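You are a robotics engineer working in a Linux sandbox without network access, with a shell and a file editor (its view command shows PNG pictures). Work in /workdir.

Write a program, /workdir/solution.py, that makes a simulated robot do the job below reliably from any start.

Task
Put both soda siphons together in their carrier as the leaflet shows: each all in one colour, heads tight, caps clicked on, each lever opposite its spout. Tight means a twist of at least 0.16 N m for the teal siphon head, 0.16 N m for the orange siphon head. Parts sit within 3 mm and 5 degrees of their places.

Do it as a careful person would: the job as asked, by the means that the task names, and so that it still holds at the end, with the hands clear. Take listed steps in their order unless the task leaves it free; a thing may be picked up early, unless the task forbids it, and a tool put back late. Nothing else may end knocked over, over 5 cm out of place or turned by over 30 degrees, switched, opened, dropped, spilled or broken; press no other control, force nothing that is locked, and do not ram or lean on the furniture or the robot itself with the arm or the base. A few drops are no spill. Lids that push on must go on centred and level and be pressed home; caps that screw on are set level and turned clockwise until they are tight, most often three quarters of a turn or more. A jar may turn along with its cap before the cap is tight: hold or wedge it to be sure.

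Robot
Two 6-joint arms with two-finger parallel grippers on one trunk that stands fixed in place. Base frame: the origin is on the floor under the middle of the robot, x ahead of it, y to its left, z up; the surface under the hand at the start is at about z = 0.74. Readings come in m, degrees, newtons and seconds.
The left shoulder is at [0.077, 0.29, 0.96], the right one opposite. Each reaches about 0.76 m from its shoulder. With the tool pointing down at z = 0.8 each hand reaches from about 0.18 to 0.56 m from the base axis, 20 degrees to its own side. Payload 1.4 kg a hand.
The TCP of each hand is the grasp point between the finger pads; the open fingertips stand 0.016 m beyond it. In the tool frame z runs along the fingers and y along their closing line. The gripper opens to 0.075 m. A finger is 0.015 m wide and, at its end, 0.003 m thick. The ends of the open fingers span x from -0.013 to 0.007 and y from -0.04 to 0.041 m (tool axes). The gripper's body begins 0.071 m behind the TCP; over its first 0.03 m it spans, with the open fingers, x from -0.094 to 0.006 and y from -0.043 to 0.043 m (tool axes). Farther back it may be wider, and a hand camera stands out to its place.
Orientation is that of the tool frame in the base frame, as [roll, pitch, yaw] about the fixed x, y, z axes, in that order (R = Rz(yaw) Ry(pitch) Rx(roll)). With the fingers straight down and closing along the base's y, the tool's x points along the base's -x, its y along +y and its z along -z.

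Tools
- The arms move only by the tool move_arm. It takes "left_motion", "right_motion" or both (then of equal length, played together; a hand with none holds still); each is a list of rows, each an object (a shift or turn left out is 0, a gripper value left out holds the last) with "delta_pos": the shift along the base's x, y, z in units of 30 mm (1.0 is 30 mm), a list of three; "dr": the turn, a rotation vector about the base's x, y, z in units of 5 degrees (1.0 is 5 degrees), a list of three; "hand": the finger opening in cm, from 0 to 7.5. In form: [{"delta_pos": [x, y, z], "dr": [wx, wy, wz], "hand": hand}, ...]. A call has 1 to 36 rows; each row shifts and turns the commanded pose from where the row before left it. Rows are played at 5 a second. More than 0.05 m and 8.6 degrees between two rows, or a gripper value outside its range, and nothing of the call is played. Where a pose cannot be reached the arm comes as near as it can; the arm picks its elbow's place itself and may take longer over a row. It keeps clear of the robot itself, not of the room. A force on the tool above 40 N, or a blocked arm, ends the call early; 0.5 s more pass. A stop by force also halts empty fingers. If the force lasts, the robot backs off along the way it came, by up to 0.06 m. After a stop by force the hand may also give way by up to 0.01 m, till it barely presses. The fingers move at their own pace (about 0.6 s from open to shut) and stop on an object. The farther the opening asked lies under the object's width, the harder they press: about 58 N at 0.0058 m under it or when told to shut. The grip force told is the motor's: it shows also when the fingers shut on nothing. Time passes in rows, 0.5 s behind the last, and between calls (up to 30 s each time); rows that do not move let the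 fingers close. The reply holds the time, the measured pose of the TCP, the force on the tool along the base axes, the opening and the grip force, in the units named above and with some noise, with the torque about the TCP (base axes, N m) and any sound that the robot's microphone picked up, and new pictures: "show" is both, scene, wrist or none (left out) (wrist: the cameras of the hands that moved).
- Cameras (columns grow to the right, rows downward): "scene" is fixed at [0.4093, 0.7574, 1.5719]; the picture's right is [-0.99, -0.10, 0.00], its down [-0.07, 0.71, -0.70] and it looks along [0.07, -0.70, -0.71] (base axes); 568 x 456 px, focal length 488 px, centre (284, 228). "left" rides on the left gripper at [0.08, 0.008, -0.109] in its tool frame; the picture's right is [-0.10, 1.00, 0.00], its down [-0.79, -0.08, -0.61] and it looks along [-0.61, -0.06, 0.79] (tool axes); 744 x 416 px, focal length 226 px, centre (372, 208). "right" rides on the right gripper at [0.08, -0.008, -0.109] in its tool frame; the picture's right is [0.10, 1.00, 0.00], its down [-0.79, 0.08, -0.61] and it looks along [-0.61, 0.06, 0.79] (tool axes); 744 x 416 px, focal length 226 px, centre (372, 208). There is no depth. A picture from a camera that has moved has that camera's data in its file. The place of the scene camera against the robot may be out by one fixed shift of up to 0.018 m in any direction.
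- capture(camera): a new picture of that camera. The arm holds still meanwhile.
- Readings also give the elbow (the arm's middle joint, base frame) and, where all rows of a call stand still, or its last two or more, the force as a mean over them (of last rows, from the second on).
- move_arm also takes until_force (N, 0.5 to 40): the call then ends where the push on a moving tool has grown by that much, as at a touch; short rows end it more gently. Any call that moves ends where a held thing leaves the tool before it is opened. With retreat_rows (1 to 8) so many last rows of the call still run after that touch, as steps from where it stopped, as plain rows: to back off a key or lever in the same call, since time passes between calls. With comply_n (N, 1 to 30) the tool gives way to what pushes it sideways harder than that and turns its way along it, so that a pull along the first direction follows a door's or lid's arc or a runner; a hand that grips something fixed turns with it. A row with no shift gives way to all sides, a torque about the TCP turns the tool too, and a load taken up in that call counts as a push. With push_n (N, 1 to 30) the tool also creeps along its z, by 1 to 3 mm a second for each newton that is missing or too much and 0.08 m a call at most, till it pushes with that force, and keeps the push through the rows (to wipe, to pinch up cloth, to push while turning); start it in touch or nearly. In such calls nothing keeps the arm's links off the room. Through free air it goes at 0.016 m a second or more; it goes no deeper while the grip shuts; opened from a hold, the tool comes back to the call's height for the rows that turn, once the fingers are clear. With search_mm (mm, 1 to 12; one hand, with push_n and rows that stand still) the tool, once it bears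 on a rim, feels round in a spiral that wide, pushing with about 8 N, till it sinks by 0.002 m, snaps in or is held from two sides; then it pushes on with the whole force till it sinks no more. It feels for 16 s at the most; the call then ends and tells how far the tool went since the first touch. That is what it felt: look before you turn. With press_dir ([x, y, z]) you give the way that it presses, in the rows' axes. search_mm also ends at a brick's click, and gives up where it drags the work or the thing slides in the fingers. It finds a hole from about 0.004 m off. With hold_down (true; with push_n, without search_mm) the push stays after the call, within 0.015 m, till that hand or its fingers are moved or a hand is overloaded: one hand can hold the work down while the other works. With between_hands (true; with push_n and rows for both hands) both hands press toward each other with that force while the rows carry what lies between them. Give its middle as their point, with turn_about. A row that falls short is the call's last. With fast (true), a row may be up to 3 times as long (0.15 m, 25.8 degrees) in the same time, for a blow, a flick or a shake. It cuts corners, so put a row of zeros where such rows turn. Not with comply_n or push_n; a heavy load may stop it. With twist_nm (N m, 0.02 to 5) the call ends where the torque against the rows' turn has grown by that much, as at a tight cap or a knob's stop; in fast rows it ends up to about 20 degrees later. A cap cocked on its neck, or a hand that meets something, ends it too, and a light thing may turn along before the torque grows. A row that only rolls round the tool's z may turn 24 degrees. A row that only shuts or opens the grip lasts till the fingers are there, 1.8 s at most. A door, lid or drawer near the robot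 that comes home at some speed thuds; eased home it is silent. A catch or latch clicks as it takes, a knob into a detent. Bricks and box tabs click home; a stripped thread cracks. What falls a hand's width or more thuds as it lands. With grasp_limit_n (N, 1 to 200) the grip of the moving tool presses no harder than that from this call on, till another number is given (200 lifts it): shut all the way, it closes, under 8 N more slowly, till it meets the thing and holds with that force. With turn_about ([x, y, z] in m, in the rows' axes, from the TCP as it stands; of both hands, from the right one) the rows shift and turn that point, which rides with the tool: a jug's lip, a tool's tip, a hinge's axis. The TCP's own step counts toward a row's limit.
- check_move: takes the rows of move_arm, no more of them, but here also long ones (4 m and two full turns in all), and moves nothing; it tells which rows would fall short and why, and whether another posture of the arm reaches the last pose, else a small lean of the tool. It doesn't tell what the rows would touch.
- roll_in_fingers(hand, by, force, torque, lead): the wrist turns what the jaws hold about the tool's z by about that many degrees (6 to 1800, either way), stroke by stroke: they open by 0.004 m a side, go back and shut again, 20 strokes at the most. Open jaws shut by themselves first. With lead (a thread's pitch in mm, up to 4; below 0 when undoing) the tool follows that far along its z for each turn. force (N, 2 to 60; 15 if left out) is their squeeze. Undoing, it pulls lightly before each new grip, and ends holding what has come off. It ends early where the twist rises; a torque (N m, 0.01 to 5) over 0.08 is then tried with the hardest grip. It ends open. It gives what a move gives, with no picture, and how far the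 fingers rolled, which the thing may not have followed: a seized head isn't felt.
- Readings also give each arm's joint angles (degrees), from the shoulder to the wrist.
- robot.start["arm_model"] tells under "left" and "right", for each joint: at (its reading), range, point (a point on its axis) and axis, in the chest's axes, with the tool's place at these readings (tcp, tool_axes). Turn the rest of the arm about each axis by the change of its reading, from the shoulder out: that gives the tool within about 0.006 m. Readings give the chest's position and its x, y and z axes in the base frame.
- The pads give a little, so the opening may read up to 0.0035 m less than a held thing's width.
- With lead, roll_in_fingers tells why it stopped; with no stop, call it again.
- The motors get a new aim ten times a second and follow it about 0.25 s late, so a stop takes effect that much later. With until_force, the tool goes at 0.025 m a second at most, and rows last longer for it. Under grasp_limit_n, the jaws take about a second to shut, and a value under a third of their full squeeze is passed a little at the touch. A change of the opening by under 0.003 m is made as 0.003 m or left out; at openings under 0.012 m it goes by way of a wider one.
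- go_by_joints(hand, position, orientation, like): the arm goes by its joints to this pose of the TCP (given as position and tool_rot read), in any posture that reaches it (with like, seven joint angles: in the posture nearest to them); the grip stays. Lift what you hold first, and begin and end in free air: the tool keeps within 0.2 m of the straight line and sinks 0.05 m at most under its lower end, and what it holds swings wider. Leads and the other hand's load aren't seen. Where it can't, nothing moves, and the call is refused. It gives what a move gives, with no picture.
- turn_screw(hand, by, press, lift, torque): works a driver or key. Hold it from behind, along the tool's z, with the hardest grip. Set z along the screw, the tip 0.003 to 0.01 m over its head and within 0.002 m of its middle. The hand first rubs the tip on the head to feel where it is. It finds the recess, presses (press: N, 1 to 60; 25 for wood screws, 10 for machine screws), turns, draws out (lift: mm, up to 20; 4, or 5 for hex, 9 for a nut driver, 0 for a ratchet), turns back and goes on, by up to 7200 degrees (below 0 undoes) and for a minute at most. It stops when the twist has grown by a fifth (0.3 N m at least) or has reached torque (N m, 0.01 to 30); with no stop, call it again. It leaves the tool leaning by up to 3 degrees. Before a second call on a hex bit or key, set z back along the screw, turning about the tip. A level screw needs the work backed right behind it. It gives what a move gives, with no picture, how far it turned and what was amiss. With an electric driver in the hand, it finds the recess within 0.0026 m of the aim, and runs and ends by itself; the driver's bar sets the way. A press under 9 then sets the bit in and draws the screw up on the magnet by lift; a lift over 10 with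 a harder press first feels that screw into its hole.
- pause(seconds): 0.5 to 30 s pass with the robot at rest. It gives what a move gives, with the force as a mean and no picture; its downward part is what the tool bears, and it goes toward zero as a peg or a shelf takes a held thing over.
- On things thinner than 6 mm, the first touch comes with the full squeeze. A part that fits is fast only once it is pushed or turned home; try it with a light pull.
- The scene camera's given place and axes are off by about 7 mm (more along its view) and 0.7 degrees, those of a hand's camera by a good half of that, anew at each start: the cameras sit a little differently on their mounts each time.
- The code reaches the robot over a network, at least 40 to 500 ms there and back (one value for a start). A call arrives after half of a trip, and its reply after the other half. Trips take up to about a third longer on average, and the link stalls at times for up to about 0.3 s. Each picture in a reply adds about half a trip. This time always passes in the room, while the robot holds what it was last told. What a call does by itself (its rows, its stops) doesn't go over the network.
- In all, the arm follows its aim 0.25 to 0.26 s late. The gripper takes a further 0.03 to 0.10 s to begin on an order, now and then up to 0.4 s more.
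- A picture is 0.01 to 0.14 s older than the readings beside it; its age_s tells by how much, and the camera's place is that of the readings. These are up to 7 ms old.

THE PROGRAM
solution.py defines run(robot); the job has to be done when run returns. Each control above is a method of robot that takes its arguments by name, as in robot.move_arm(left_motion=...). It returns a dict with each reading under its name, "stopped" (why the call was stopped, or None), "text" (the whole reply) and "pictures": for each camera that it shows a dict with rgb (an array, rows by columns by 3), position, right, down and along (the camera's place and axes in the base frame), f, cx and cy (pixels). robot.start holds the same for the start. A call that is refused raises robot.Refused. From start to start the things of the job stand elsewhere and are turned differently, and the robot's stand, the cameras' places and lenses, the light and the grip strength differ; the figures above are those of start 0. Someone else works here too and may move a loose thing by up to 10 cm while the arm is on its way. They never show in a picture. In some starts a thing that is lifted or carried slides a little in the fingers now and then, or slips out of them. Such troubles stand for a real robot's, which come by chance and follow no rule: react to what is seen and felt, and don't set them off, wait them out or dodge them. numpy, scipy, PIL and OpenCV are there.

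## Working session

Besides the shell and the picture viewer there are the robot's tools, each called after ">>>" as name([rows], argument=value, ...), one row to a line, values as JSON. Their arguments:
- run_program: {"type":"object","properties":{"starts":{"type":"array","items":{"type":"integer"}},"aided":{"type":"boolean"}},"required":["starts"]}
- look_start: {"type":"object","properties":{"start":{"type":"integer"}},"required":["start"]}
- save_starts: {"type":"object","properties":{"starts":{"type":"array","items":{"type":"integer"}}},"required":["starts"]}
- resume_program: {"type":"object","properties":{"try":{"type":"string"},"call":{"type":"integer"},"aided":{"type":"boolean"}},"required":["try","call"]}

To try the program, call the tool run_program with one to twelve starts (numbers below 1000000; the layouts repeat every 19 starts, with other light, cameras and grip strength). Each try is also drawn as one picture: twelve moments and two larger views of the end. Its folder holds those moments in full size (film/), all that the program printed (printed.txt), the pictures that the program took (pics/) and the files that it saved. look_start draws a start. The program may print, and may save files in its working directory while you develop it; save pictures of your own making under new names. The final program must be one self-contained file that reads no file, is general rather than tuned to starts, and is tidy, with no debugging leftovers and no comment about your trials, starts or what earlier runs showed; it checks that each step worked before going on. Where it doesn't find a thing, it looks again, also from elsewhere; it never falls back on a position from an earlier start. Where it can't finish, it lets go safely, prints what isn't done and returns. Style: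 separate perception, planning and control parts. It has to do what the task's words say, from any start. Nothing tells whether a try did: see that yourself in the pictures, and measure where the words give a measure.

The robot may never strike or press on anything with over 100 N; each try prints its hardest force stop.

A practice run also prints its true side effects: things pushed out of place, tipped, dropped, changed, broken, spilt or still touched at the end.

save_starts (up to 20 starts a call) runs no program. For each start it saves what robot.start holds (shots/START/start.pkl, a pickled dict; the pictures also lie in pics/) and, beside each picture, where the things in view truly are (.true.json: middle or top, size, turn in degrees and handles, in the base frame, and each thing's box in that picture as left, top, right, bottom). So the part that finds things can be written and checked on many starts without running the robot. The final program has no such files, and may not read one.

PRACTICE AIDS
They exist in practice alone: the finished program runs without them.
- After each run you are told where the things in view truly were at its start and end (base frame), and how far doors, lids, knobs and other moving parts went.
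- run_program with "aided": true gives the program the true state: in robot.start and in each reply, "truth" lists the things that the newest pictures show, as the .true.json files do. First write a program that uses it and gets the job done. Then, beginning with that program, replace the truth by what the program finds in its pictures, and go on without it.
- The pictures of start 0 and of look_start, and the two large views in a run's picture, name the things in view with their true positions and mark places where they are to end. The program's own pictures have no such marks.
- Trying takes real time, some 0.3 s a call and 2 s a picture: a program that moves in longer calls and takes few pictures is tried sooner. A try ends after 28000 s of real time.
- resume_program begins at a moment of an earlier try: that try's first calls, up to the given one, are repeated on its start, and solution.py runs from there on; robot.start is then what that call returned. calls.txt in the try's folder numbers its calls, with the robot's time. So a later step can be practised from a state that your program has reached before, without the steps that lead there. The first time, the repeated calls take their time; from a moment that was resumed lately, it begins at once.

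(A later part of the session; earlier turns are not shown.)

```bash
cd /workdir && sed -n 520,680p src/job.py && cat src/debug.py
```

```text
            self.hover(hand, sweep.tool(bearing), 0.035, Sweep.OPEN + 0.01)
            self.check_sight(hand, head)
            arm.trim(sweep.tool(bearing, 0.035), six((3 * MM, 3 * MM, 12 * MM), 4 * DEG), pulses=5)
            arm.glide(sweep.tool(bearing, 0.003))
        else:
            way = eased(3 + int(abs(bearing - now) / (6 * DEG)))
            arm.run(hand.readings_for(sweep.tool(now + (bearing - now) * way, 0.001 + 0.005 * np.sin(math.pi * way) ** 0.5)))
        self.check_sight(hand, head, head.parent)
        arm.trim(sweep.tool(bearing), six((1.5 * MM, 1.5 * MM, 1.2 * MM), (2.5 * DEG, 2.5 * DEG, 5 * DEG)))
        arm.fingers(0, 40)
        if not 22 * MM < hand.gap < 36 * MM:
            raise Setback(f'the fingers missed the {head.name}')

    def stroke(self, thread, sweep, angle, push, exactly=False):
        """Turns the head clockwise by an angle while pushing down. Returns the torque about the upright at the end."""
        hand, arm = sweep.hand, self.arms[sweep.hand]
        self.swing_to(sweep, (sweep.first + sweep.last + angle) / 2)
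        start, way = sweep.bearing(), eased(4 + int(abs(angle) / (5 * DEG)))
        end = np.clip(start - angle, sweep.last - 2 * DEG, sweep.first + 2 * DEG)
        rows = np.arange(len(way))
        pushes = np.minimum(push * np.minimum((rows + 1) / 4, 1), 10 + 2.5 * rows[::-1])
        try:
            torque = arm.bear_down(hand.readings_for(sweep.tool(start + (end - start) * way)), pushes)
            if exactly:
                arm.trim(sweep.tool(end), six(2 * MM, (2.5 * DEG, 2.5 * DEG, DEG)), pulses=5)
        finally:
            thread.advance(start - sweep.bearing())
        arm.fingers(Sweep.OPEN)
        return torque

    def sweep_for(self, thread):
        self.review([thread.head])
        sweep = find_sweep(self.world, thread.head)
        if sweep is None:
            raise Setback(f'no hand can turn the {thread.head.name}')
        other = self.world.other(sweep.hand)
        postures = sweep.hand.readings_for(sweep.tool(np.linspace(sweep.first, sweep.last, 9)))
        if clearance(sweep.hand, postures, Sweep.OPEN, other.bodies()).min() < 0.035:
            self.park(other)
        return sweep

    def tighten(self, thread):
        """Screws the head down stroke by stroke. Pushing down wedges the bottle against turning along."""
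        sweep = self.sweep_for(thread)
        while not thread.tight():
            if thread.turned > 500 * DEG and thread.height() > thread.FOOT - 1.5 * MM:
                thread.turned, thread.joint.confirmed = 0.0, False
                raise Setback(f"the {thread.head.name}'s thread doesn't take")
            if thread.turned > 2200 * DEG:
                raise Setback(f"the {thread.head.name} doesn't get tight")
            hard, before = thread.height() < thread.SEAT + 1.5 * MM or thread.turned > 1150 * DEG, thread.turned
            torque = self.stroke(thread, sweep, sweep.first - sweep.last, 20 if hard else 8)
            if not hard:
                thread.free_torques.append(torque)
            elif thread.height() < thread.SEAT + 1.2 * MM:
                thread.hard_turn += thread.turned - before
                thread.hard_strokes += torque > np.median(thread.free_torques or [0.1]) + 0.08
        thread.joint.place = shift(z=thread.SEAT)
        thread.head.expect(thread.joint.seat(), six(0.3 * MM, (0.3 * DEG, 0.3 * DEG, 1)), thread.bottle)

    def face_front(self, thread):
        """Turns the tight head on, with its bottle, till the spout points to the carrier's front."""
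        head, carrier = thread.head, self.world.carrier
        for _ in range(4):
            for hand in self.arms:
                self.rise(hand)
            self.read_spin(head)
            ahead = wrap(heading(head.T[:2, 0]) - heading(carrier.T[:2, 0] * -np.sign(carrier.T[0, 0])))
            if abs(ahead) < 3 * DEG:
                break
            angle, sweep = (ahead + 25 * DEG) % (2 * math.pi) - 25 * DEG, self.sweep_for(thread)
            for strokes in range(math.ceil(abs(angle) / (sweep.first - sweep.last)), 0, -1):
                before = thread.turned
                self.stroke(thread, sweep, angle / strokes, 2, exactly=strokes == 1)
                angle -= thread.turned - before
        thread.faced = True

    def clear_the_way(self):
        """Moves those parts elsewhere that the siphons would put out of reach once they stand in the carrier."""
        world = self.world
        siphons = [(part.shape, world.carrier.T @ shift(0, y, POCKET_FLOOR + z), 0) for y in (POCKET_Y, -POCKET_Y)
                   for part, z in ((world.bottles[0], 0), (world.heads[0], Thread.SEAT))]
        for part in (*world.seals, *world.heads, *world.pins, *world.caps):
            self.review([part])
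            if part.parent in self.arms:
                self.put_aside(part)
            elif any_take(world, part, siphons) is None:
                self.fetch(part)

    def steps(self):
        """The leaflet's steps: what each is called, which siphon it is for, a test of whether it is done, and the action."""
        world = self.world
        seals, tubes, pins = (sorted(pair, key=lambda part: -part.T[1, 3]) for pair in (world.seals, world.tubes, world.pins))
        side = np.sign(world.carrier.T[1, 1])
        joints = ([Joint(bottle, world.carrier, shift(0, side * y, POCKET_FLOOR), 33, 63, 0.8) for bottle, y in zip(world.bottles, (POCKET_Y, -POCKET_Y))]
                  + [Joint(*pair, shift(z=0.148), 7, 35, 0.35) for pair in zip(seals, world.bottles)]
                  + [Joint(*pair, shift(z=0.033), 130, 155, 0.4) for pair in zip(tubes, world.bottles)]
                  + [Joint(*pair, shift(z=Thread.FOOT), 9, 50, 0.45) for pair in zip(world.heads, world.bottles)]
                  + [Joint(*pair, shift(z=0.036), 20, 45, 0.35) for pair in zip(pins, world.heads)]
                  + [Joint(*pair, shift(z=0.0463), 9.5, 45, 0.35) for pair in zip(world.caps, world.heads)])
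        steps = []
        for k, joint in enumerate(joints):
            colour = world.bottles[k % 2].colour
            steps.append(Step(f'fitting the {joint.part.kind}', colour, joint.made, functools.partial(self.fit, joint)))
            if joint.part.kind == 'head':
                thread = Thread(joint)
                steps += [Step('tightening the head', colour, thread.tight, functools.partial(self.tighten, thread)),
                          Step('turning the spout to the front', colour, lambda thread=thread: thread.faced, functools.partial(self.face_front, thread))]
        return steps

    def attempt(self, action, recovering):
        """Returns whether an action went through without a setback."""
        try:
            if recovering:
                self.recover()
            action()
            return True
        except (Setback, ValueError) as setback:
            print(f'Setback: {setback}')
            return False

    def leave(self):
        """Puts down what is still held, and takes the hands clear."""
        for hand in self.arms:
            self.rise(hand)
        for load in self.world.loads():
            self.put_aside(load)
        for hand in self.arms:
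            self.park(hand)

    def work(self):
        went_well = any(self.attempt(self.survey, k > 0) for k in range(3))
        went_well = any(self.attempt(self.clear_the_way, k > 0 or not went_well) for k in range(3))
        steps = self.steps()
        while (step := next(iter(open_steps(steps)), None)) and step.tries < self.TRIES:
            step.tries += 1
            went_well = self.attempt(step.action, not went_well)
        any(self.attempt(self.leave, k > 0 or not went_well) for k in range(3))
        for step in open_steps(steps):
            print(f'Not done: {step.name} of the {step.colour} siphon')


class Step:
    def __init__(self, name, colour, done, action):
        self.name, self.colour, self.done, self.action, self.tries = name, colour, done, action, 0


def open_steps(steps):
    """The steps that aren't done, less those whose work a later step has already covered."""
    return [step for k, step in enumerate(steps) if not any(later.done() for later in steps[k:] if later.colour == step.colour)]


def run(robot):
    Assembler(robot).work()
# ---- development only
import pickle, time, traceback, sys, os, json
np.set_printoptions(precision=2, suppress=True, linewidth=200)
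DEV = json.load(open('/workdir/dev.json'))
class Log:
    f = open('log.txt', 'w', buffering=1); data = open('log.pkl', 'wb'); calls = 0; clock = 0; depth = 0; worker = None; looks = 0
def note(*a): print(f'{Log.calls:4d} {Log.clock:6.1f} ' + '  ' * Log.depth + ' '.join(str(x) for x in a), file=Log.f)
def record(*a): pickle.dump((Log.calls, *a), Log.data); Log.data.flush()
def mmdeg(v): return np.array2string(np.asarray(v) / six(MM, DEG), precision=1, floatmode='fixed')
def snapshot(k):
    w = k.world; frames = [w.cameras['scene'], *w.things, *w.hands.values()]
    return dict(x=w.belief.x.copy(), P=w.belief.P.copy(), balances=w.balances, edge=w.table_edge,
                things=[dict(local=t.local, parent=None if t.parent is None else frames.index(t.parent), found=t.found, missed=t.missed, upset=t.upset, play=t.play) for t in w.things],
                steps=[(st.tries, {n: v for n, v in st.action.args[0].__dict__.items() if not isinstance(v, (Thing, Joint))}, w.things.index(getattr(st.action.args[0], 'part', w.carrier))) for st in getattr(k, 'all_steps', [])],
                cams={n: c.local for n, c in w.cameras.items()},
                hands={s: dict(reading=h.reading, causes=h.causes, gap=h.gap, last_way=h.last_way) for s, h in w.hands.items()},
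                arms={h.side: {n: np.copy(v) if isinstance(v, np.ndarray) else v for n, v in a.__dict__.items() if n not in ('robot', 'world', 'hand')} for h, a in k.arms.items()})
def restore(k, s):
    w = k.world; frames = [w.cameras['scene'], *w.things, *w.hands.values()]
    w.belief.x, w.belief.P, w.balances = s['x'].copy(), s['P'].copy(), s['balances']
    w.table_edge = s.get('edge', -0.7)
    for t, d in zip(w.things, s['things']):
        t.__dict__.update(d); t.parent = None if d['parent'] is None else frames[d['parent']]
    for n, c in w.cameras.items(): c.local = s['cams'][n]
    for st, (tries, d, i) in zip(k.steps() if s.get('steps') else [], s.get('steps', [])):
        st.tries = tries; st.action.args[0].__dict__.update(d)
        if hasattr(st.action.args[0], 'part'): st.action.args[0].part = w.things[i]
    for n, h in w.hands.items():
        h.__dict__.update(s['hands'][n]); k.arms[h].__dict__.update({a: b for a, b in s['arms'][n].items() if a != 'burden' and not (a in ('leads', 'kicks') and abs(b).max() < 0.2)})
def records(run):
    f = open(f'/workdir/runs/{run}/log.pkl', 'rb')
    while True:
        try: yield pickle.load(f)
        except Exception: return
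class Spy:
    def __init__(s, robot): s.robot, s.start, s.Refused, s.truth = robot, robot.start, robot.Refused, None
    def __getattr__(s, name):
        def call(**k):
            out = getattr(s.robot, name)(**k)
            Log.calls += 1; Log.clock = out.get('clock', Log.clock); s.truth = out.get('truth', s.truth)
            extra = [l for l in out['text'].split('\n') if l and not l.startswith(('left_', 'right_', 'chest', 'clock', 'left joints', 'right joints', 'stops so far'))]
            extra = [l for l in extra if not l.startswith('truth')]
            if extra and name != 'capture': note('  TEXT', extra)
            record('call', name, k, {n: v for n, v in out.items() if n != 'pictures'})
            return out
        return call
def traced(cls, name, say=lambda *a, **k: '', after=None):
    f = getattr(cls, name)
    def g(*a, **k):
        s = say(*a, **k)
        if s is not None: note(name, s)
        Log.depth += s is not None
        try: r = f(*a, **k)
        except Setback as e:
            if not hasattr(e, 'told'): e.told = 1; note('SETBACK', e)
            raise
        finally: Log.depth -= s is not None
        if after: after(r, *a, **k)
        return r
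    setattr(cls, name, g)
def legsay(k, part, leg): return f'{part.name} {leg.hand.side} lean {math.degrees(math.acos(-leg.grasp[2, 2])):.0f} at {leg.place[:3, 3]} q {np.round(leg.hand.readings_for(leg.tool) / DEG)}'
_view_of = World.view_of
def view_of(w, name, picture):
    v = _view_of(w, name, picture); v.picture = picture; return v
World.view_of = view_of
_track = World.track
def track(w, view):
    before = snapshot(Log.worker); c0 = view.camera.T; T0 = {t: inverse(c0) @ t.T for t in w.known()}
    r = _track(w, view)
    record('look', view.name, before, w.belief.x.copy(), {**view.picture, 'rgb': cv2.imencode('.png', view.picture['rgb'])[1]})
    c1 = view.camera.T
    jump = lambda t: norm(carry(T0[t], t.shape.middle) - carry(inverse(c1), t.middle)) / MM
    note('look', view.name, 'cam', '%.1fmm %.2fdeg' % (norm(c1[:3, 3] - c0[:3, 3]) / MM, norm(rotation_vector(c1 @ inverse(c0))) / DEG),
         ' '.join(f'{t.colour[0]}{t.kind}:{s.length:.0f}/{10 * min(s.coloured, .94):.0f}{10 * min(s.edged, .94):.0f}' + (f'^{jump(t):.1f}' if jump(t) > 1 else '') for t, s in r.items() if s.length > 25),
         *[f'MISSED:{t.name}' for t in w.known() if t.missed])
    return r
World.track = track
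_run, _pulse = Arm.run, Arm.pulse
def run_(a, path, *x, **k):
    q0 = a.hand.reading; leads = a.leads.copy(); _run(a, path, *x, **k)
    record('run', a.hand.side, q0, path, a.hand.reading, leads, a.burden[2])
    note('run', a.hand.side, len(path), 'rows miss', np.round((a.hand.reading - path[-1]) / DEG, 1), mmdeg(mismatch(forward(path[-1]), forward(a.hand.reading))))
def pulse_(a, turns):
    q0 = a.hand.reading; kicks = a.kicks.copy(); _pulse(a, turns)
    record('pulse', a.hand.side, q0, turns, a.hand.reading, kicks, a.leads.copy(), a.burden[2])
    if DEV.get('pulses'): note('pulse', turns / DEG, '->', (a.hand.reading - q0) / DEG)
Arm.run, Arm.pulse = run_, pulse_
_trim = Arm.trim
def trim_(a, tool, tolerance, point=None, axes=np.eye(3), **k):
    n = Log.calls; held = np.zeros(3) if point is None else carry(inverse(a.hand.T), point)
    e = lambda: mmdeg(a.error(tool, carry(a.hand.T, held), tolerance, axes)[0] * tolerance)
    e0 = e(); r = _trim(a, tool, tolerance, point, axes, **k); note('trim', Log.calls - n, 'calls', e0, '->', e(), r); return r
Arm.trim = trim_
traced(Arm, 'fingers', lambda *a, **k: None, lambda r, a, *x, **k: note('fingers', x, f'{a.hand.gap / MM:.1f}'))
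traced(Handler, 'take', legsay); traced(Handler, 'set_down', legsay); traced(Handler, 'recover'); traced(Handler, 'put_aside'); traced(Handler, 'fetch', lambda k, p: p.name)
traced(Scout, 'shows_in', lambda k, p, s, *a: f'{p.name} in {s.name}', lambda r, *a: note('shows', r))
traced(Scout, 'search', lambda k, t: t.name); traced(Scout, 'park', lambda k, h: h.side); traced(Scout, 'survey', after=lambda r, k: compare(k))
traced(Scout, 'watch', lambda k, h, *a, **kw: h.side, lambda r, k, h, p, **kw: note('watching', r, 'from', (h.camera.T[:3, 3] - p.mean(0)) / MM))
traced(Finder, 'candidates', lambda *a: None, lambda r, f, t, *a: note('find', t.name, [f'{a:.2f}/{math.degrees(angle_between(T[:3, 2], UP)):.0f}' for T, a, v in r], r[0][0][:3, 3] if r else None))
traced(Finder, 'trial', lambda *a: None, lambda r, f, t, T, v: note('trial', f'{r:.2f}', T[:3, 2]))
traced(Fitter, 'look_at_joint', lambda *a: None, lambda r, k, h, j, *a: note('OFFSET', mmdeg(j.offset()), '+-', mmdeg(j.part.doubt(j.base, j.part.T[:3, 3]))))
traced(Fitter, 'line_up', lambda k, h, j, *a: f'{h.side} q {np.round(h.reading / DEG)}')
traced(Fitter, 'enter', lambda *a: '', lambda r, k, h, j, *a: note('entered', mmdeg(j.offset())))
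traced(Fitter, 'push_home', lambda *a: '', lambda r, k, h, j, *a: note('home', mmdeg(j.offset())))
traced(Fitter, 'confirm', lambda *a: '', lambda r, k, j, *a: note('confirmed', r, mmdeg(j.offset()), [(t['centre'], t['tilt'], t['yaw'], t['foot_top_z'][0]) for t in k.robot.truth or [] if t['name'].endswith(j.part.kind) and norm(np.array(t['centre'][:2]) - j.part.T[:2, 3]) < 0.045]))
traced(Assembler, 'stroke', lambda *a, **kw: None, lambda r, k, t, s, angle, push, **kw: note('STROKE', f'{angle / DEG:.0f} push {push} Mz {r:.2f} turned {t.turned / DEG:.0f} height {t.height() / MM:.1f} spin {heading(t.head.T[:2, 0]) / DEG:.0f}', yaws(k, t.head.colour)))
traced(Assembler, 'sweep_for', lambda *a: None, lambda s, *a: note('sweep', s.hand.side, s.first / DEG, s.last / DEG))
_check_spin = Scout.check_spin
def check_spin(k, t, n):
    T = t.T; r = _check_spin(k, t, n); d = heading((inverse(T) @ t.T)[:2, 0]) / DEG
    note('RESPUN', t.name, round(d, 1), 'now', round((heading(t.T[:2, 0]) / DEG + 270) % 360 - 180, 1), r, yaws(k, t.colour))
    return r
Scout.check_spin = check_spin
def yaws(k, colour): return [(t['name'].split()[-1], t['yaw'], t['foot_top_z'][0]) for t in k.robot.truth or [] if t['name'].startswith(colour)]
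def compare(k): note('FOUND', f'edge {k.world.table_edge:.3f} vs {k.world.carrier.T[1, 3] - 0.64:.3f}', *[f'{t.colour[0]}{t.kind}' + (np.array2string(t.middle[:2], precision=3) if t.found else '??') for t in k.world.things])
_steps = Assembler.steps
def steps_(k):
    if not hasattr(k, 'all_steps'): k.all_steps = _steps(k)
    return k.all_steps
Assembler.steps = steps_
_attempt = Assembler.attempt
def attempt_(k, action, recovering):
    f = getattr(action, 'func', action); a = getattr(action, 'args', ()); what = a and (getattr(a[0], 'part', None) or a[0].head)
    name = f.__name__ + (' ' + what.name if what else '')
    if f.__name__ == 'g': name = 'survey'
    if name in ('survey', 'clear_the_way') and DEV.get('resume'): return True
    record('step', name, snapshot(k)); note('STEP', name)
    if DEV.get('stop') and DEV['stop'].replace('_', ' ') in name: raise SystemExit
    def action(action=action):
        try: action()
        except ValueError: note('VALUEERROR', traceback.format_exc()); raise
    Log.depth = 1; r = _attempt(k, action, recovering); Log.depth = 0; Log.last = name
    Log.setbacks = getattr(Log, 'setbacks', 0) + (not r)
    if Log.setbacks >= int(DEV.get('setbacks', 99)): raise SystemExit
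    return r
Assembler.attempt = attempt_
START = os.getcwd().split('start')[-1]
def wanted(option, kind): return f'{START}:{kind}' in DEV.get(option, '').split(',')
_take = Handler.take
def take_(k, part, leg):
    _take(k, part, leg)
    if part.parent not in k.arms: return
    if wanted('spin', part.kind) and not hasattr(Log, 'spun'):
        Log.spun = True; note('SPINNING'); part.put(part.T @ turn('z', 14 * DEG), part.parent)
    if wanted('drop', part.kind) and not hasattr(Log, 'dropped' + part.kind):
        setattr(Log, 'dropped' + part.kind, 1); arm, hand = k.arms[leg.hand], leg.hand; gap = arm.grip_gap; note('DROPPING', part.name)
        if part.kind == 'tube': arm.glide(shift(-0.02, 0.09 * np.sign(hand.T[1, 3] - k.world.carrier.T[1, 3])) @ hand.T)
        else: arm.glide(shift(z=0.03) @ hand.T)
        arm.fingers(hand.gap + 0.01); arm.fingers(0, 20); arm.grip_gap = gap; arm.check_grip()
Handler.take = take_
_init = Scout.__init__
def init_(k, robot):
    Log.worker = k; _init(k, robot)
Scout.__init__ = init_
def resumed(robot):
    """The assembler as it was at that call of that run."""
    name, call = DEV['resume'].split(':'); call = int(call); start = snap = None
    for r in records(name):
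        if r[1] == 'start': start = r[2]
        if r[0] <= call and r[1] in ('look', 'step', 'mark'): snap = r[3] if r[1] == 'look' else r[-1]; at = r[0]
    now, robot.start = robot.start, start; record('start', start)
    k = Assembler(robot); restore(k, snap); Log.calls, Log.clock = call, now['clock']; robot.truth = now.get('truth')
    note('RESUMED', name, call, 'snapshot of', at, [np.round((h.joints_in(now) - h.reading) / DEG, 1) for h in k.arms])
    return k
def mark(k, label=''): note('MARK', label); record('mark', label, snapshot(k))
def truth(k, *names):
    for t in k.robot.truth or []:
        if any(n in t['name'] for n in names): note('TRUTH', t['name'], t['centre'], 'yaw', t['yaw'], 'tilt', t['tilt'], t['foot_top_z'], {n: v for n, v in t.items() if n not in ('name', 'centre', 'yaw', 'tilt', 'foot_top_z', 'size')})
_main = run
def run(robot):
    t0 = time.time(); robot = Spy(robot); note('BEGIN', time.strftime('%X'), os.getcwd(), 'layout', int(START) % 19 if START.isdigit() else START)
    try:
        if DEV.get('resume'): k = resumed(robot)
        else: record('start', robot.start); k = None
        if DEV.get('script'): exec(open('/workdir/' + DEV['script']).read(), globals()); script(k or Assembler(robot))
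        elif k: k.work()
        else: _main(robot)
    except SystemExit: pass
    except Exception:
        s = traceback.format_exc(); note(s); print(s[-200:])
    note('END', time.strftime('%X'))
    print(f'{getattr(Log, "last", 0)}: {Log.calls} calls, {Log.clock:.0f} s, real {time.time() - t0:.0f} s, cpu {time.process_time():.0f} s, {__import__("resource").getrusage(0).ru_maxrss // 1024} MB')
```

```bash
cd /workdir && cat src/plan.py
```

```text
# ======================================================================================
# Planning: free space
# ======================================================================================

PARKED = np.array([0, -20, 105, 55, 0, 0]) * DEG


def balls(points, radius):
    return np.column_stack([points, np.full(len(points), radius)])


# The arm as balls (middle, radius); parts far from the fingertips are given some room to spare.
LINK_BALLS = [(joint, balls(np.linspace(a, b, 2 + int(norm(np.subtract(b, a)) / 35)) * MM, (radius + 8) * MM))
              for joint, a, b, radius in RODS]
BODY_BALLS = np.vstack([balls(thin_out(np.minimum(PALM.skin, (9, 9, -0.071)), 0.018), 9 * MM), balls(thin_out(CAMERA_BODY.skin, 0.009), 3 * MM)])
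FINGER_SKIN = FINGERS[1].skin
FINGER_BALLS = np.vstack([balls(thin_out(FINGER_SKIN[FINGER_SKIN[:, 2] > -0.015], 0.004), 0),
                          balls(thin_out(FINGER_SKIN[FINGER_SKIN[:, 2] <= -0.015], 0.012), 3 * MM)])


def hand_balls(gap):
    """The hand's balls at one gap of its fingers, or at each of many."""
    finger = FINGER_BALLS + np.multiply.outer(gap, [(0, 0.5, 0, 0)])
    return np.concatenate([np.broadcast_to(BODY_BALLS, np.shape(gap) + BODY_BALLS.shape), finger, finger * (1, -1, 1, 1)], -2)


def room_distance(points):
    """The distance to the table and the robot's own stand."""
    x, y, z = np.moveaxis(points, -1, 0)
    stand = np.max([x - 0.17, abs(y) - 0.45, z - 0.885], 0)
    return np.min([z - TABLE, stand, np.hypot(x + 0.07, y) - 0.06], 0)


def obstacles_for(world, hand, but=()):
    """The wall and the things that a hand doesn't carry, as (shape, pose, margin)."""
    return [(WALL, shift(y=world.table_edge), 0)] + [(thing.shape, thing.T, 0.01 if thing is world.leaflet else 0)
                                                     for thing in world.known() if thing not in but and not thing.rides_on(hand)]


def clearance(hand, readings, gap, obstacles, load=None):
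    """How far the arm and its load keep from everything at each of these readings, up to 4 cm."""
    frames, groups = hand.frames(readings), [*LINK_BALLS, (6, hand_balls(gap))]
    if load is not None:
        groups.append((6, balls(carry(inverse(hand.T) @ load.T, thin_out(load.shape.skin, 0.008)), 0)))
    points = np.hstack([carry(frames[:, joint], own[..., :3]) for joint, own in groups])
    radii = np.hstack([own[..., 3] + np.zeros((len(frames), 1)) for _, own in groups])
    gaps = np.minimum(room_distance(points) - radii, 0.04)
    for shape, T, margin in obstacles:
        offsets = points - carry(T, shape.middle)
        near = np.einsum('...i,...i', offsets, offsets) < (shape.radius + margin + radii + gaps) ** 2
        if near.any():
            gaps[near] = np.minimum(gaps[near], shape.distance(carry(inverse(T), points[near])) - radii[near] - margin)
    return gaps.min(1)


def ramp(room, ample):
    """A cost that is 0 where there is ample room, and 1 where there is none."""
    return np.maximum(1 - room / ample, 0) ** 2


def strain(readings, margin=3 * DEG):
    """How awkward postures are; infinite out of reach."""
    room = np.nan_to_num(np.minimum(readings - JOINT_LOW, JOINT_HIGH - readings), nan=0.0)
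    cost = (2 * ramp(room, 25 * DEG) + 8 * ramp(room, 9 * DEG)).sum(-1) + (readings[..., 4] / (80 * DEG)) ** 2 + 9 * ramp(room[..., 4], 33 * DEG)
    return np.where(room.min(-1) > margin, cost, np.inf)


def span(a, b):
    """About how far the hand travels between two postures."""
    return norm((b - a) * (0.55, 0.55, 0.45, 0.27, 0.22, 0.12), axis=-1)


def find_route(world, hand, goal, gap):
    """Postures that lead from the present one to the goal by free straight lines, or None."""
    obstacles, load = obstacles_for(world, hand) + world.other(hand).bodies(), world.load_of(hand)
    ends = np.array([hand.reading, goal])
    at_ends = clearance(hand, ends, gap, obstacles, load)
    if clearance(hand, ends[1:], gap, world.other(hand).bodies())[0] < 0:
        return None

    def free(a, b, ample):
        path = np.linspace(a, b, 2 + int(span(a, b) / 0.012))
        need = np.minimum((at_ends[:, None] - 2 * MM + 8 * ample * span(ends[:, None], path)).min(0), ample)
        return (clearance(hand, path, gap, obstacles, load) >= need).all()

    tools = hand.frames(ends)[:, 6]
    inward = unit((hand.foot.T[:3, 3] - tools[:, :3, 3]) * (1, 1, 0))
    nodes = np.vstack([ends, *(hand.readings_for(pose(back * inward + up * UP) @ tools)
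                               for up in (0.04, 0.1, 0.18) for back in (0, 0.08, 0.18)),
                       *(ends - (0, lift * DEG, 0, 0, 0, 0) for lift in (12, 30))])
    chance, centres = np.random.default_rng(0), np.vstack([ends, (ends.mean(0) + PARKED) / 2])
    for extra, ample in ((0, 0.025), (25, 0.025), (10, 0.012)):
        nodes = np.vstack([nodes, chance.normal(np.repeat(centres, extra, 0), 18 * DEG)])
        nodes = np.vstack([ends, nodes[2:][np.isfinite(strain(nodes[2:]))]])
        lengths, checked = span(nodes[:, None], nodes) + 0.05, set()
        while True:
            distances, before = dijkstra(lengths, indices=1, return_predecessors=True)
            if np.isinf(distances[0]):
                break
            chain = [0]
            while chain[-1] != 1:
                chain.append(before[chain[-1]])
            blocked = next((pair for pair in zip(chain, chain[1:])
                            if pair not in checked and (checked.add(pair) or not free(*nodes[list(pair)], ample))), None)
            if blocked is None:
                return nodes[chain[1:]]
            lengths[blocked] = lengths[blocked[::-1]] = np.inf
    return None


def parking_posture(world, hand):
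    """A posture drawn back from the work, and turned outward as far as the wall leaves room."""
    postures = PARKED + np.outer(np.arange(30, -6, -5) * DEG * np.sign(FEET[hand.side][1]), np.eye(6)[0])
    return postures[np.argmax(np.minimum(clearance(hand, postures, 0.075, obstacles_for(world, hand)), 0.022))]


def find_viewpoint(world, hand, points, across=None, also_clear=(), nearest=0.19, least_drop=0.0, chance=None):
    """A posture from which the hand's camera has the points in plain sight, best square to the direction `across`.

    With `chance`, a random generator, it isn't always the same one.
    """
    target, mount = points.mean(0), inverse(hand.T) @ hand.camera.T
    bearing, drop, distance, aside = np.array(list(itertools.product(
        np.arange(-120, 121, 12) * DEG, np.array([15, 27, 40, 55, 70]) * DEG, nearest * np.array([1, 1.25, 1.6, 2.1]),
        np.array([-30, 0, 30]) * DEG))).T
    sights = np.column_stack([np.cos(bearing) * np.cos(drop), np.sin(bearing) * np.cos(drop), -np.sin(drop)])
    tools = tool_pose(target - distance[:, None] * sights, bearing + aside, 75 * DEG - drop) @ pose(-mount[:3, 3])
    readings = hand.readings_for(tools)
    costs = strain(readings) / 2 + 2 * distance / nearest + span(hand.reading, readings) + abs(aside) / 2 + drop
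    costs += 12 * np.maximum(least_drop - drop, 0) + (0 if chance is None else chance.normal(0, 0.7, len(costs)))
    if across is not None:
        costs += 6 * (sights @ across) ** 2
    bodies = obstacles_for(world, hand) + world.other(hand).bodies()
    opaque = [(shape, T, margin) for shape, T, margin in bodies if shape.distance(carry(inverse(T), points)).min() > 3 * MM]
    for k in np.argsort(costs)[:min(300, np.isfinite(costs).sum())]:
        eye = (tools[k] @ mount)[:3, 3]
        hidden = np.any([shape.hides(carry(inverse(T), points), carry(inverse(T), eye), margin) for shape, T, margin in opaque], 0)
        if hidden.mean() < 0.3 and clearance(hand, readings[[k]], hand.gap, bodies + list(also_clear))[0] > 0.02:
            return readings[k]
    return None


# ======================================================================================
# Planning: grasps, and places to take hold anew
# ======================================================================================

# Bands to grip, the better one first: the heights that the fingers keep between, the width, and
# the z on the pads at which the part's axis passes (all in mm).
BANDS = {'bottle': [(118, 137, 31.6, 3)], 'seal': [(7.5, 15, 27, 10)], 'tube': [(131, 142, 18, 9), (95, 126, 8, 12)],
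         'head': [(38, 47, 33.2, 9), (6, 29, 41.4, 6)], 'pin': [(21, 32, 15.6, 10)], 'cap': [(4, 22, 33.6, 6)]}
SPINS, LEANS = np.arange(0, 360, 15) * DEG, np.arange(-180, 180, 7.5) * DEG
OPENING, PINCH_OPENING, PINCH_RISE = 0.016, 0.011, 0.04


@functools.cache
def grasps_of(kind):
    """The ways to hold a kind of part: the tool's poses in the part's frame, the widths and what each costs."""
    shape, grasps = part_shape(kind, ''), []
    tip = np.array([(FINGER_NEAR, 0, 16), (-4.4, 0, 16), (-9.7, 0, 12), (-16, 0, 3)]) * MM
    for (rank, band), lean in itertools.product(enumerate(BANDS[kind]), LEANS):
        low, high, width, depth = np.multiply(band, MM)
        G = tool_pose((0, 0, 0), 0, lean) @ shift(MM, 0, -depth)
        heights = carry(G, tip)[:, 2]
        G = shift(z=low - heights.min() if abs(lean) < 91 * DEG else high - heights.max()) @ G
        axis = np.outer(np.arange(low, high, MM / 2), UP)
        touch = (FINGERS[1].distance(carry(inverse(G), axis) + (0, MM, 0)) < 0).sum() * MM / 2
        spun = turn('z', SPINS[:1 if kind in ROUND else None]) @ G
        hand = np.vstack([hand_balls(width + 0.004), hand_balls(width + OPENING)[len(BODY_BALLS):]])
        gaps = (shape.distance(carry(spun, hand[:, :3])) - hand[:, 3]).min(1)
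        metal = np.min([solid.distance(carry(spun, hand[:, :3])).min(1) for solid in shape.solids[1:]] + [np.ones(len(spun))], 0)
        if touch > 3.5 * MM:
            costs = 0.5 * rank + 3 * MM / touch + ramp(metal, 0.008)
            grasps += [(T, width, cost) for T, gap, cost in zip(spun, gaps, costs) if gap > 1.2 * MM]
    return [np.array(column) for column in zip(*grasps)]


@functools.cache
def surface_of(kind):
    """Spots that lie close together all over a kind of part, and the normals there."""
    shape = part_shape(kind, '')
    cell = min(shape.radius / 15, 2.5 * MM)
    grid = np.stack(np.meshgrid(*map(np.arange, shape.skin.min(0) - cell, shape.skin.max(0) + cell, [cell] * 3)), -1).reshape(-1, 3)
    spots = grid[abs(shape.distance(grid) - cell / 2) < cell / 2]
    normals = unit(np.column_stack([shape.distance(spots + step) - shape.distance(spots - step) for step in np.eye(3) * MM]))
    return spots - normals * shape.distance(spots)[:, None], normals


def pinches(part, tools, spare):
    """Where fingers meet a part if they shut from these poses and are so much bigger: both spots, and how squarely they are opposite."""
    spots, normals = surface_of(part.kind)
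    x, y, z = np.moveaxis(carry(inverse(tools) @ part.T, spots), -1, 0) / MM
    far_edge = np.interp(z, *np.array(FINGER)[::-1, :2].T)
    on_pad = np.max([x - FINGER_NEAR, far_edge - x, z - FINGER[0][0]], 0) < spare / MM
    reaches = np.where(on_pad, [y, -y], -99)
    weights = np.exp(np.maximum(reaches - reaches.max(2, keepdims=True), -9) / 0.3)
    ends, outward = weights @ spots / weights.sum(2, keepdims=True), unit(weights @ normals)
    return carry(part.T, ends[0]), carry(part.T, ends[1]), (unit(ends - ends[::-1]) * outward).sum(2).min(0)


def free_spots(world, part):
    """Places on the table, within easy reach, with room for a part and a hand around it."""
    spots = np.array(list(itertools.product(np.arange(0.3, 0.53, 0.025), np.arange(max(-0.5, world.table_edge + 0.12), 0.45, 0.025),
                                             [TABLE + 0.01])))
    room = np.min([thing.shape.distance(carry(inverse(thing.T), spots)) for thing in world.known() if thing is not part], 0)
    chosen = []
    for k in np.argsort(-np.minimum(room, 0.12) + 0.01 * abs(spots[:, 1])):
        if room[k] > part.shape.radius / 2 + 0.035 and all(norm(spots[k] - other) > 0.07 for other in chosen):
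            chosen.append(spots[k])
    return chosen[:12]


def table_poses(world, part):
    """For each free spot and way to rest there, the poses of the part that look alike."""
    rests = []
    for lean, spins in RESTS[part.kind]:
        if lean == 0 or part.kind in ('head', 'tube') or part.upset and part.T[2, 2] < math.cos(lean * DEG) + 0.5:
            yaws = SPINS[:1] if lean == 0 and part.kind in ROUND else SPINS[::2]
            rests += [turn('z', yaw) @ resting(part.shape, lean, spin) for spin in spins or [0] for yaw in yaws]
    return [shift(*spot[:2]) @ rest @ alike(part) for spot in free_spots(world, part) for rest in rests]


def alike(part):
    return turn('z', SPINS[:None if part.kind in ROUND else 1])


def in_the_way(world, hand, part):
    """What a hand has to keep clear of when it takes a part or puts it down, with the other arm drawn back."""
    other = world.other(hand)
    return obstacles_for(world, hand, [part]) + [(shape, T, margin + 0.02) for shape, T, margin in other.bodies(parking_posture(world, other))]


class Leg:
    """One hand at one place of a part: the part's pose, the tool's pose on it, and the width there."""

    def __init__(self, hand, place, grasp, width, rise, at_goal=False, makeshift=False):
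        self.hand, self.place, self.grasp, self.width, self.rise = hand, place, grasp, width, rise
        self.at_goal, self.makeshift = at_goal, makeshift
        self.gap = width + (PINCH_OPENING if makeshift else OPENING)

    @property
    def tool(self):
        return self.place @ self.grasp

    def crowding(self, part, obstacles, least=2 * MM):
        """A cost for how near the hand comes to things on its way down and up, and its fingers to spouts and levers."""
        readings = self.hand.readings_for(shift(z=np.linspace(0.004, self.rise, 5)) @ self.tool)
        obstacles = [*obstacles, (part.shape, self.place, -MM if self.makeshift else -3 * MM)]
        room = min(clearance(self.hand, readings, self.gap, obstacles))
        metal = [carry(T, solid.skin) for shape, T, _ in obstacles for solid in shape.solids
                 if solid.colour == 'steel' and norm(T[:3, 3] - self.tool[:3, 3]) < 0.16]
        if metal and room > least:
            tools = shift(z=np.arange(0, self.rise, 3 * MM)) @ self.tool
            room = min(room, *(finger.distance(carry(inverse(tools @ shift(y=sign * self.gap / 2)), np.vstack(metal))).min() - MM
                               for sign, finger in FINGERS.items()))
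        return 3 * ramp(room, 0.008) if room > least else math.inf


def awkwardness(hand, tools, rises, margin=3 * DEG):
    """The mean strain at tool poses and so high above them."""
    costs = strain(hand.readings_for(tools), margin)
    near = np.isfinite(costs)
    costs[near] += strain(hand.readings_for(shift(z=np.broadcast_to(rises, len(tools))[near]) @ tools[near]), margin)
    return costs / 2


def rate_pinches(hand, part, tools, obstacles):
    """Centres makeshift grasps on the part; gives them with their widths and costs. Those that won't do cost much, so they can be bettered."""
    (a, b, square), deep_square = pinches(part, tools, MM), pinches(part, tools, -2 * MM)[2]
    middles, closing = (a + b) / 2, tools[:, :3, 1]
    tools = tools @ shift(y=((middles - tools[:, :3, 3]) * closing).sum(1))
    widths = ((a - b) * closing).sum(1)
    gaps, squares = widths + PINCH_OPENING, np.array([square, deep_square, widths / (norm(a - b, axis=1) + 1e-6)])
    costs = (4 * (1 - squares) + 40 * np.maximum(0.87 - squares, 0)).sum(0) + (norm(middles - part.middle, axis=1) + widths) / part.shape.radius
    rooms = [clearance(hand, np.nan_to_num(hand.readings_for(shift(z=2 * MM) @ tools)), gaps, obstacles)]
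    for height in (0.003, 0.01, 0.02):
        fingers = carry(inverse(part.T) @ shift(z=height) @ tools, hand_balls(gaps)[:, len(BODY_BALLS):, :3])
        rooms.append(part.shape.distance(fingers).min(1) + 2 * MM)
    costs += sum(3 * ramp(room, 0.008) + 2 * np.maximum(0.004 - room, 0) / MM for room in rooms) + 4 * (gaps / 0.07) ** 6
    return tools, widths, costs + 2 * closing[:, 2] ** 2 + awkwardness(hand, tools, PINCH_RISE)


def makeshift_leg(world, part, also_clear=()):
    """A way to pinch a part that lies too awkwardly for a proper grasp, or None. The best of many chance tries are varied in rounds."""
    chance, options, pad = np.random.default_rng(0), [], shift(MM, 0, -0.011)
    spots = carry(part.T, surface_of(part.kind)[0])
    for hand in world.hands.values():
        obstacles = [*in_the_way(world, hand, part), *also_clear]
        bearings, tilts, rolls = chance.uniform((-70, 0, -120), (70, 90, 120), (40000, 3)).T * DEG
        tools = tool_pose(chance.choice(spots, len(tilts)), heading(part.middle - hand.foot.T[:3, 3]) + bearings, tilts, rolls) @ pad
        for kept in (80, 50, 40, 30, 20, 10, 10, 10):
            above = carry(tools, BODY_BALLS[::4, :3])[..., 2].min(1) > TABLE
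            tools = tools[above & np.isfinite(awkwardness(hand, tools, PINCH_RISE))][:2400]
            if not len(tools):
                break
            rated = (rate_pinches(hand, part, own, obstacles) for own in np.array_split(tools, 1 + len(tools) // 100))
            tools, widths, costs = map(np.concatenate, zip(*rated))
            best = np.argsort(costs)[:kept]
            legs = [Leg(hand, part.T, inverse(part.T) @ tools[k], widths[k], PINCH_RISE, makeshift=True) for k in best[:3]]
            options += [(cost + leg.crowding(part, obstacles), leg) for cost, leg in zip(costs[best], legs)]
            changes = chance.normal(0, six(1.5 * MM, 3 * DEG), (15, len(best), 6)) * np.linspace(0, 1.5, 15)[:, None, None]
            tools = np.tile(tools[best], (15, 1, 1)) @ inverse(pad) @ displacement(changes.reshape(-1, 6)) @ pad
    cost, leg = min(options, key=lambda option: option[0], default=(math.inf, None))
    return leg if cost < 20 else None


class Transfer:
    """The ways to bring a part from where it is (station 0) to its goal (station 1), perhaps by stations on the table."""
    REGRASP = 4.0

    def __init__(self, world, part, goals, rises, tables=(), also_clear=()):
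        self.part, self.hands = part, list(world.hands.values())
        self.obstacles = {hand: [*in_the_way(world, hand, part), *also_clear] for hand in self.hands}
        self.grasps, self.widths, grasp_costs = grasps_of(part.kind)
        self.held = None
        if part.parent in self.hands:
            self.grasps = np.concatenate([self.grasps, [inverse(part.T) @ part.parent.T]])
            self.widths, grasp_costs = np.append(self.widths, part.parent.gap), np.append(grasp_costs, 0)
            self.held = 2 * (len(self.grasps) - 1) + self.hands.index(part.parent)
        stations = [(part.T @ alike(part))[:None if self.held is None else 0], goals, *tables]
        self.places, self.stations = np.concatenate(stations), np.repeat(range(len(stations)), [len(own) for own in stations])
        self.rises = np.append(rises, np.full(len(tables), 0.045))[self.stations]

        ups = self.places[:, 2, :3]
        slant, pitch = ups @ self.grasps[:, :3, 1].T, ups @ self.grasps[:, :3, 2].T
        camera_low = self.places[:, 2, 3:] + ups @ carry(self.grasps, (0.09, 0, -0.102)).T
        level = (abs(slant) < np.where(abs(ups[:, 2:]) < 0.5, 0.75, 0.2)) | (np.arange(len(self.grasps)) >= len(grasps_of(part.kind)[0]))
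        place, grasp = np.nonzero(level & (pitch < 0.1) & (camera_low > TABLE + 0.005))
        costs = grasp_costs[grasp] / 2 + 5 * slant[place, grasp] ** 2 + 0.4 * (1 + pitch[place, grasp])
        strains = np.vstack([np.column_stack([
            awkwardness(hand, self.places[p] @ self.grasps[g], self.rises[p], (4 if self.held is None else 2) * DEG) for hand in self.hands])
            for p, g in np.array_split(np.array([place, grasp]), 1 + len(place) // 20000, axis=1)])
        costs = costs[:, None] + strains * np.where(self.stations[place, None] == 1, 1.3, 0.8)
        edge, side = np.nonzero(np.isfinite(costs))
        self.place, self.hold, self.cost = place[edge], 2 * grasp[edge] + side, costs[edge, side]
        self.station, self.checked = self.stations[self.place], np.zeros(len(edge), bool)

    def leg(self, edge):
        place, (grasp, side) = self.place[edge], divmod(self.hold[edge], 2)
        return Leg(self.hands[side], self.places[place], self.grasps[grasp], self.widths[grasp], self.rises[place], self.station[edge] == 1)

    def check(self, edge):
        leg = self.leg(edge)
        self.cost[edge] += leg.crowding(self.part, self.obstacles[leg.hand], 0 if self.hold[edge] == self.held else 2 * MM)
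        self.checked[edge] = True

    def easiest_take(self):
        """The easiest way to get hold of the part where it is, or None."""
        edges = np.nonzero(self.station == 0)[0]
        while np.isfinite(self.cost[edges]).any():
            edge = edges[self.cost[edges].argmin()]
            if self.checked[edge]:
                return self.leg(edge)
            self.check(edge)
        return None

    def best_leg(self):
        """What to do next on the cheapest way: where to take the part, or where to put it if it is held."""
        while True:
            left = np.full(self.stations.max() + 2, np.inf)
            left[1] = 0
            for _ in range(4):
                putting, onward = self.cost + left[self.station], np.full(2 * len(self.grasps), np.inf)
                np.minimum.at(onward, self.hold, putting)
                taking = np.where(self.hold == self.held, np.inf, self.cost + onward[self.hold] + self.REGRASP)
                np.minimum.at(left, self.station, taking)
            chain, options = [], np.nonzero(self.station == 0 if self.held is None else self.hold == self.held)[0]
            holding = self.held is not None
            while not (chain and self.station[chain[-1]] == 1):
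                totals = (self.cost + left[self.station] if holding else taking)[options]
                if not np.isfinite(totals).any() or len(chain) > 10:
                    return None
                chain.append(options[totals.argmin()])
                if not self.checked[chain[-1]]:
                    ranked = options[np.argsort(totals)[:np.isfinite(totals).sum()]]
                    for edge in ranked[~self.checked[ranked]][:6]:
                        self.check(edge)
                    break
                options = np.nonzero(self.station == self.station[chain[-1]] if holding else self.hold == self.hold[chain[-1]])[0]
                holding = not holding
            else:
                self.chain, self.total = chain, sum(self.cost[chain])
                return self.leg(chain[0])


def any_take(world, part, also_clear=()):
    """A way to get hold of a part on the table, a proper one if there is one; or None."""
    return (Transfer(world, part, part.T[None], (0.045, 0.045), also_clear=also_clear).easiest_take()
            or makeshift_leg(world, part, also_clear))


def next_leg(world, part, goals, rises):
    """The next leg of a part's way; straight to the goal unless that is too awkward."""
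    direct = Transfer(world, part, goals, rises)
    if direct.held is None and direct.easiest_take() is None:
        return None
    leg = direct.best_leg()
    if leg is not None and direct.total < Transfer.REGRASP + 2:
        return leg
    return Transfer(world, part, goals, rises, table_poses(world, part)).best_leg()


# ======================================================================================
# Planning: turning a head on its bottle
# ======================================================================================

class Sweep:
    """A hand that grips a head from the side, just above its spout, and swings about its axis between two bearings."""
    LEAN, LOWEST, OPEN = 75 * DEG, 0.041, 0.047

    def __init__(self, head, hand, first=0.0, last=0.0):
        self.head, self.hand, self.first, self.last = head, hand, first, last

    def tool(self, bearing, lift=0.0):
        grasp = tool_pose((0, 0, 0), 0, self.LEAN) @ shift(MM, 0, -0.009)
        height = self.LOWEST + lift - carry(grasp, (FINGER_NEAR * MM, 0, 0.016))[2]
        return pose(self.head.T[:3, 3]) @ turn('z', bearing) @ shift(z=height) @ grasp

    def bearing(self):
        return heading(self.hand.T[:2, 2])


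def find_sweep(world, head):
    """The widest easy swing that either hand can make about a head, or None."""
    bearings, options = np.arange(110, -111, -5) * DEG, []
    for hand in world.hands.values():
        sweep = Sweep(head, hand)
        readings = hand.readings_for(sweep.tool(bearings, -0.004))
        costs = np.maximum(strain(readings), strain(hand.readings_for(sweep.tool(bearings, 0.035))))
        reached = np.isfinite(costs)
        if reached.any():
            room = clearance(hand, readings[reached], Sweep.OPEN, obstacles_for(world, hand, [head]))
            costs[reached] += np.where(room > 0.012, 0, np.inf)
        for first, steps in itertools.product(range(len(bearings)), range(6, 25)):
            if first + steps < len(bearings):
                worst = costs[first:first + steps + 1].max()
                options.append((steps / 24 - 0.2 * worst - 1.5 * max(worst - 0.8, 0), hand, bearings[first], bearings[first + steps]))
    worth, *sweep = max(options, key=lambda option: option[0])
    return Sweep(head, *sweep) if np.isfinite(worth) else None
```

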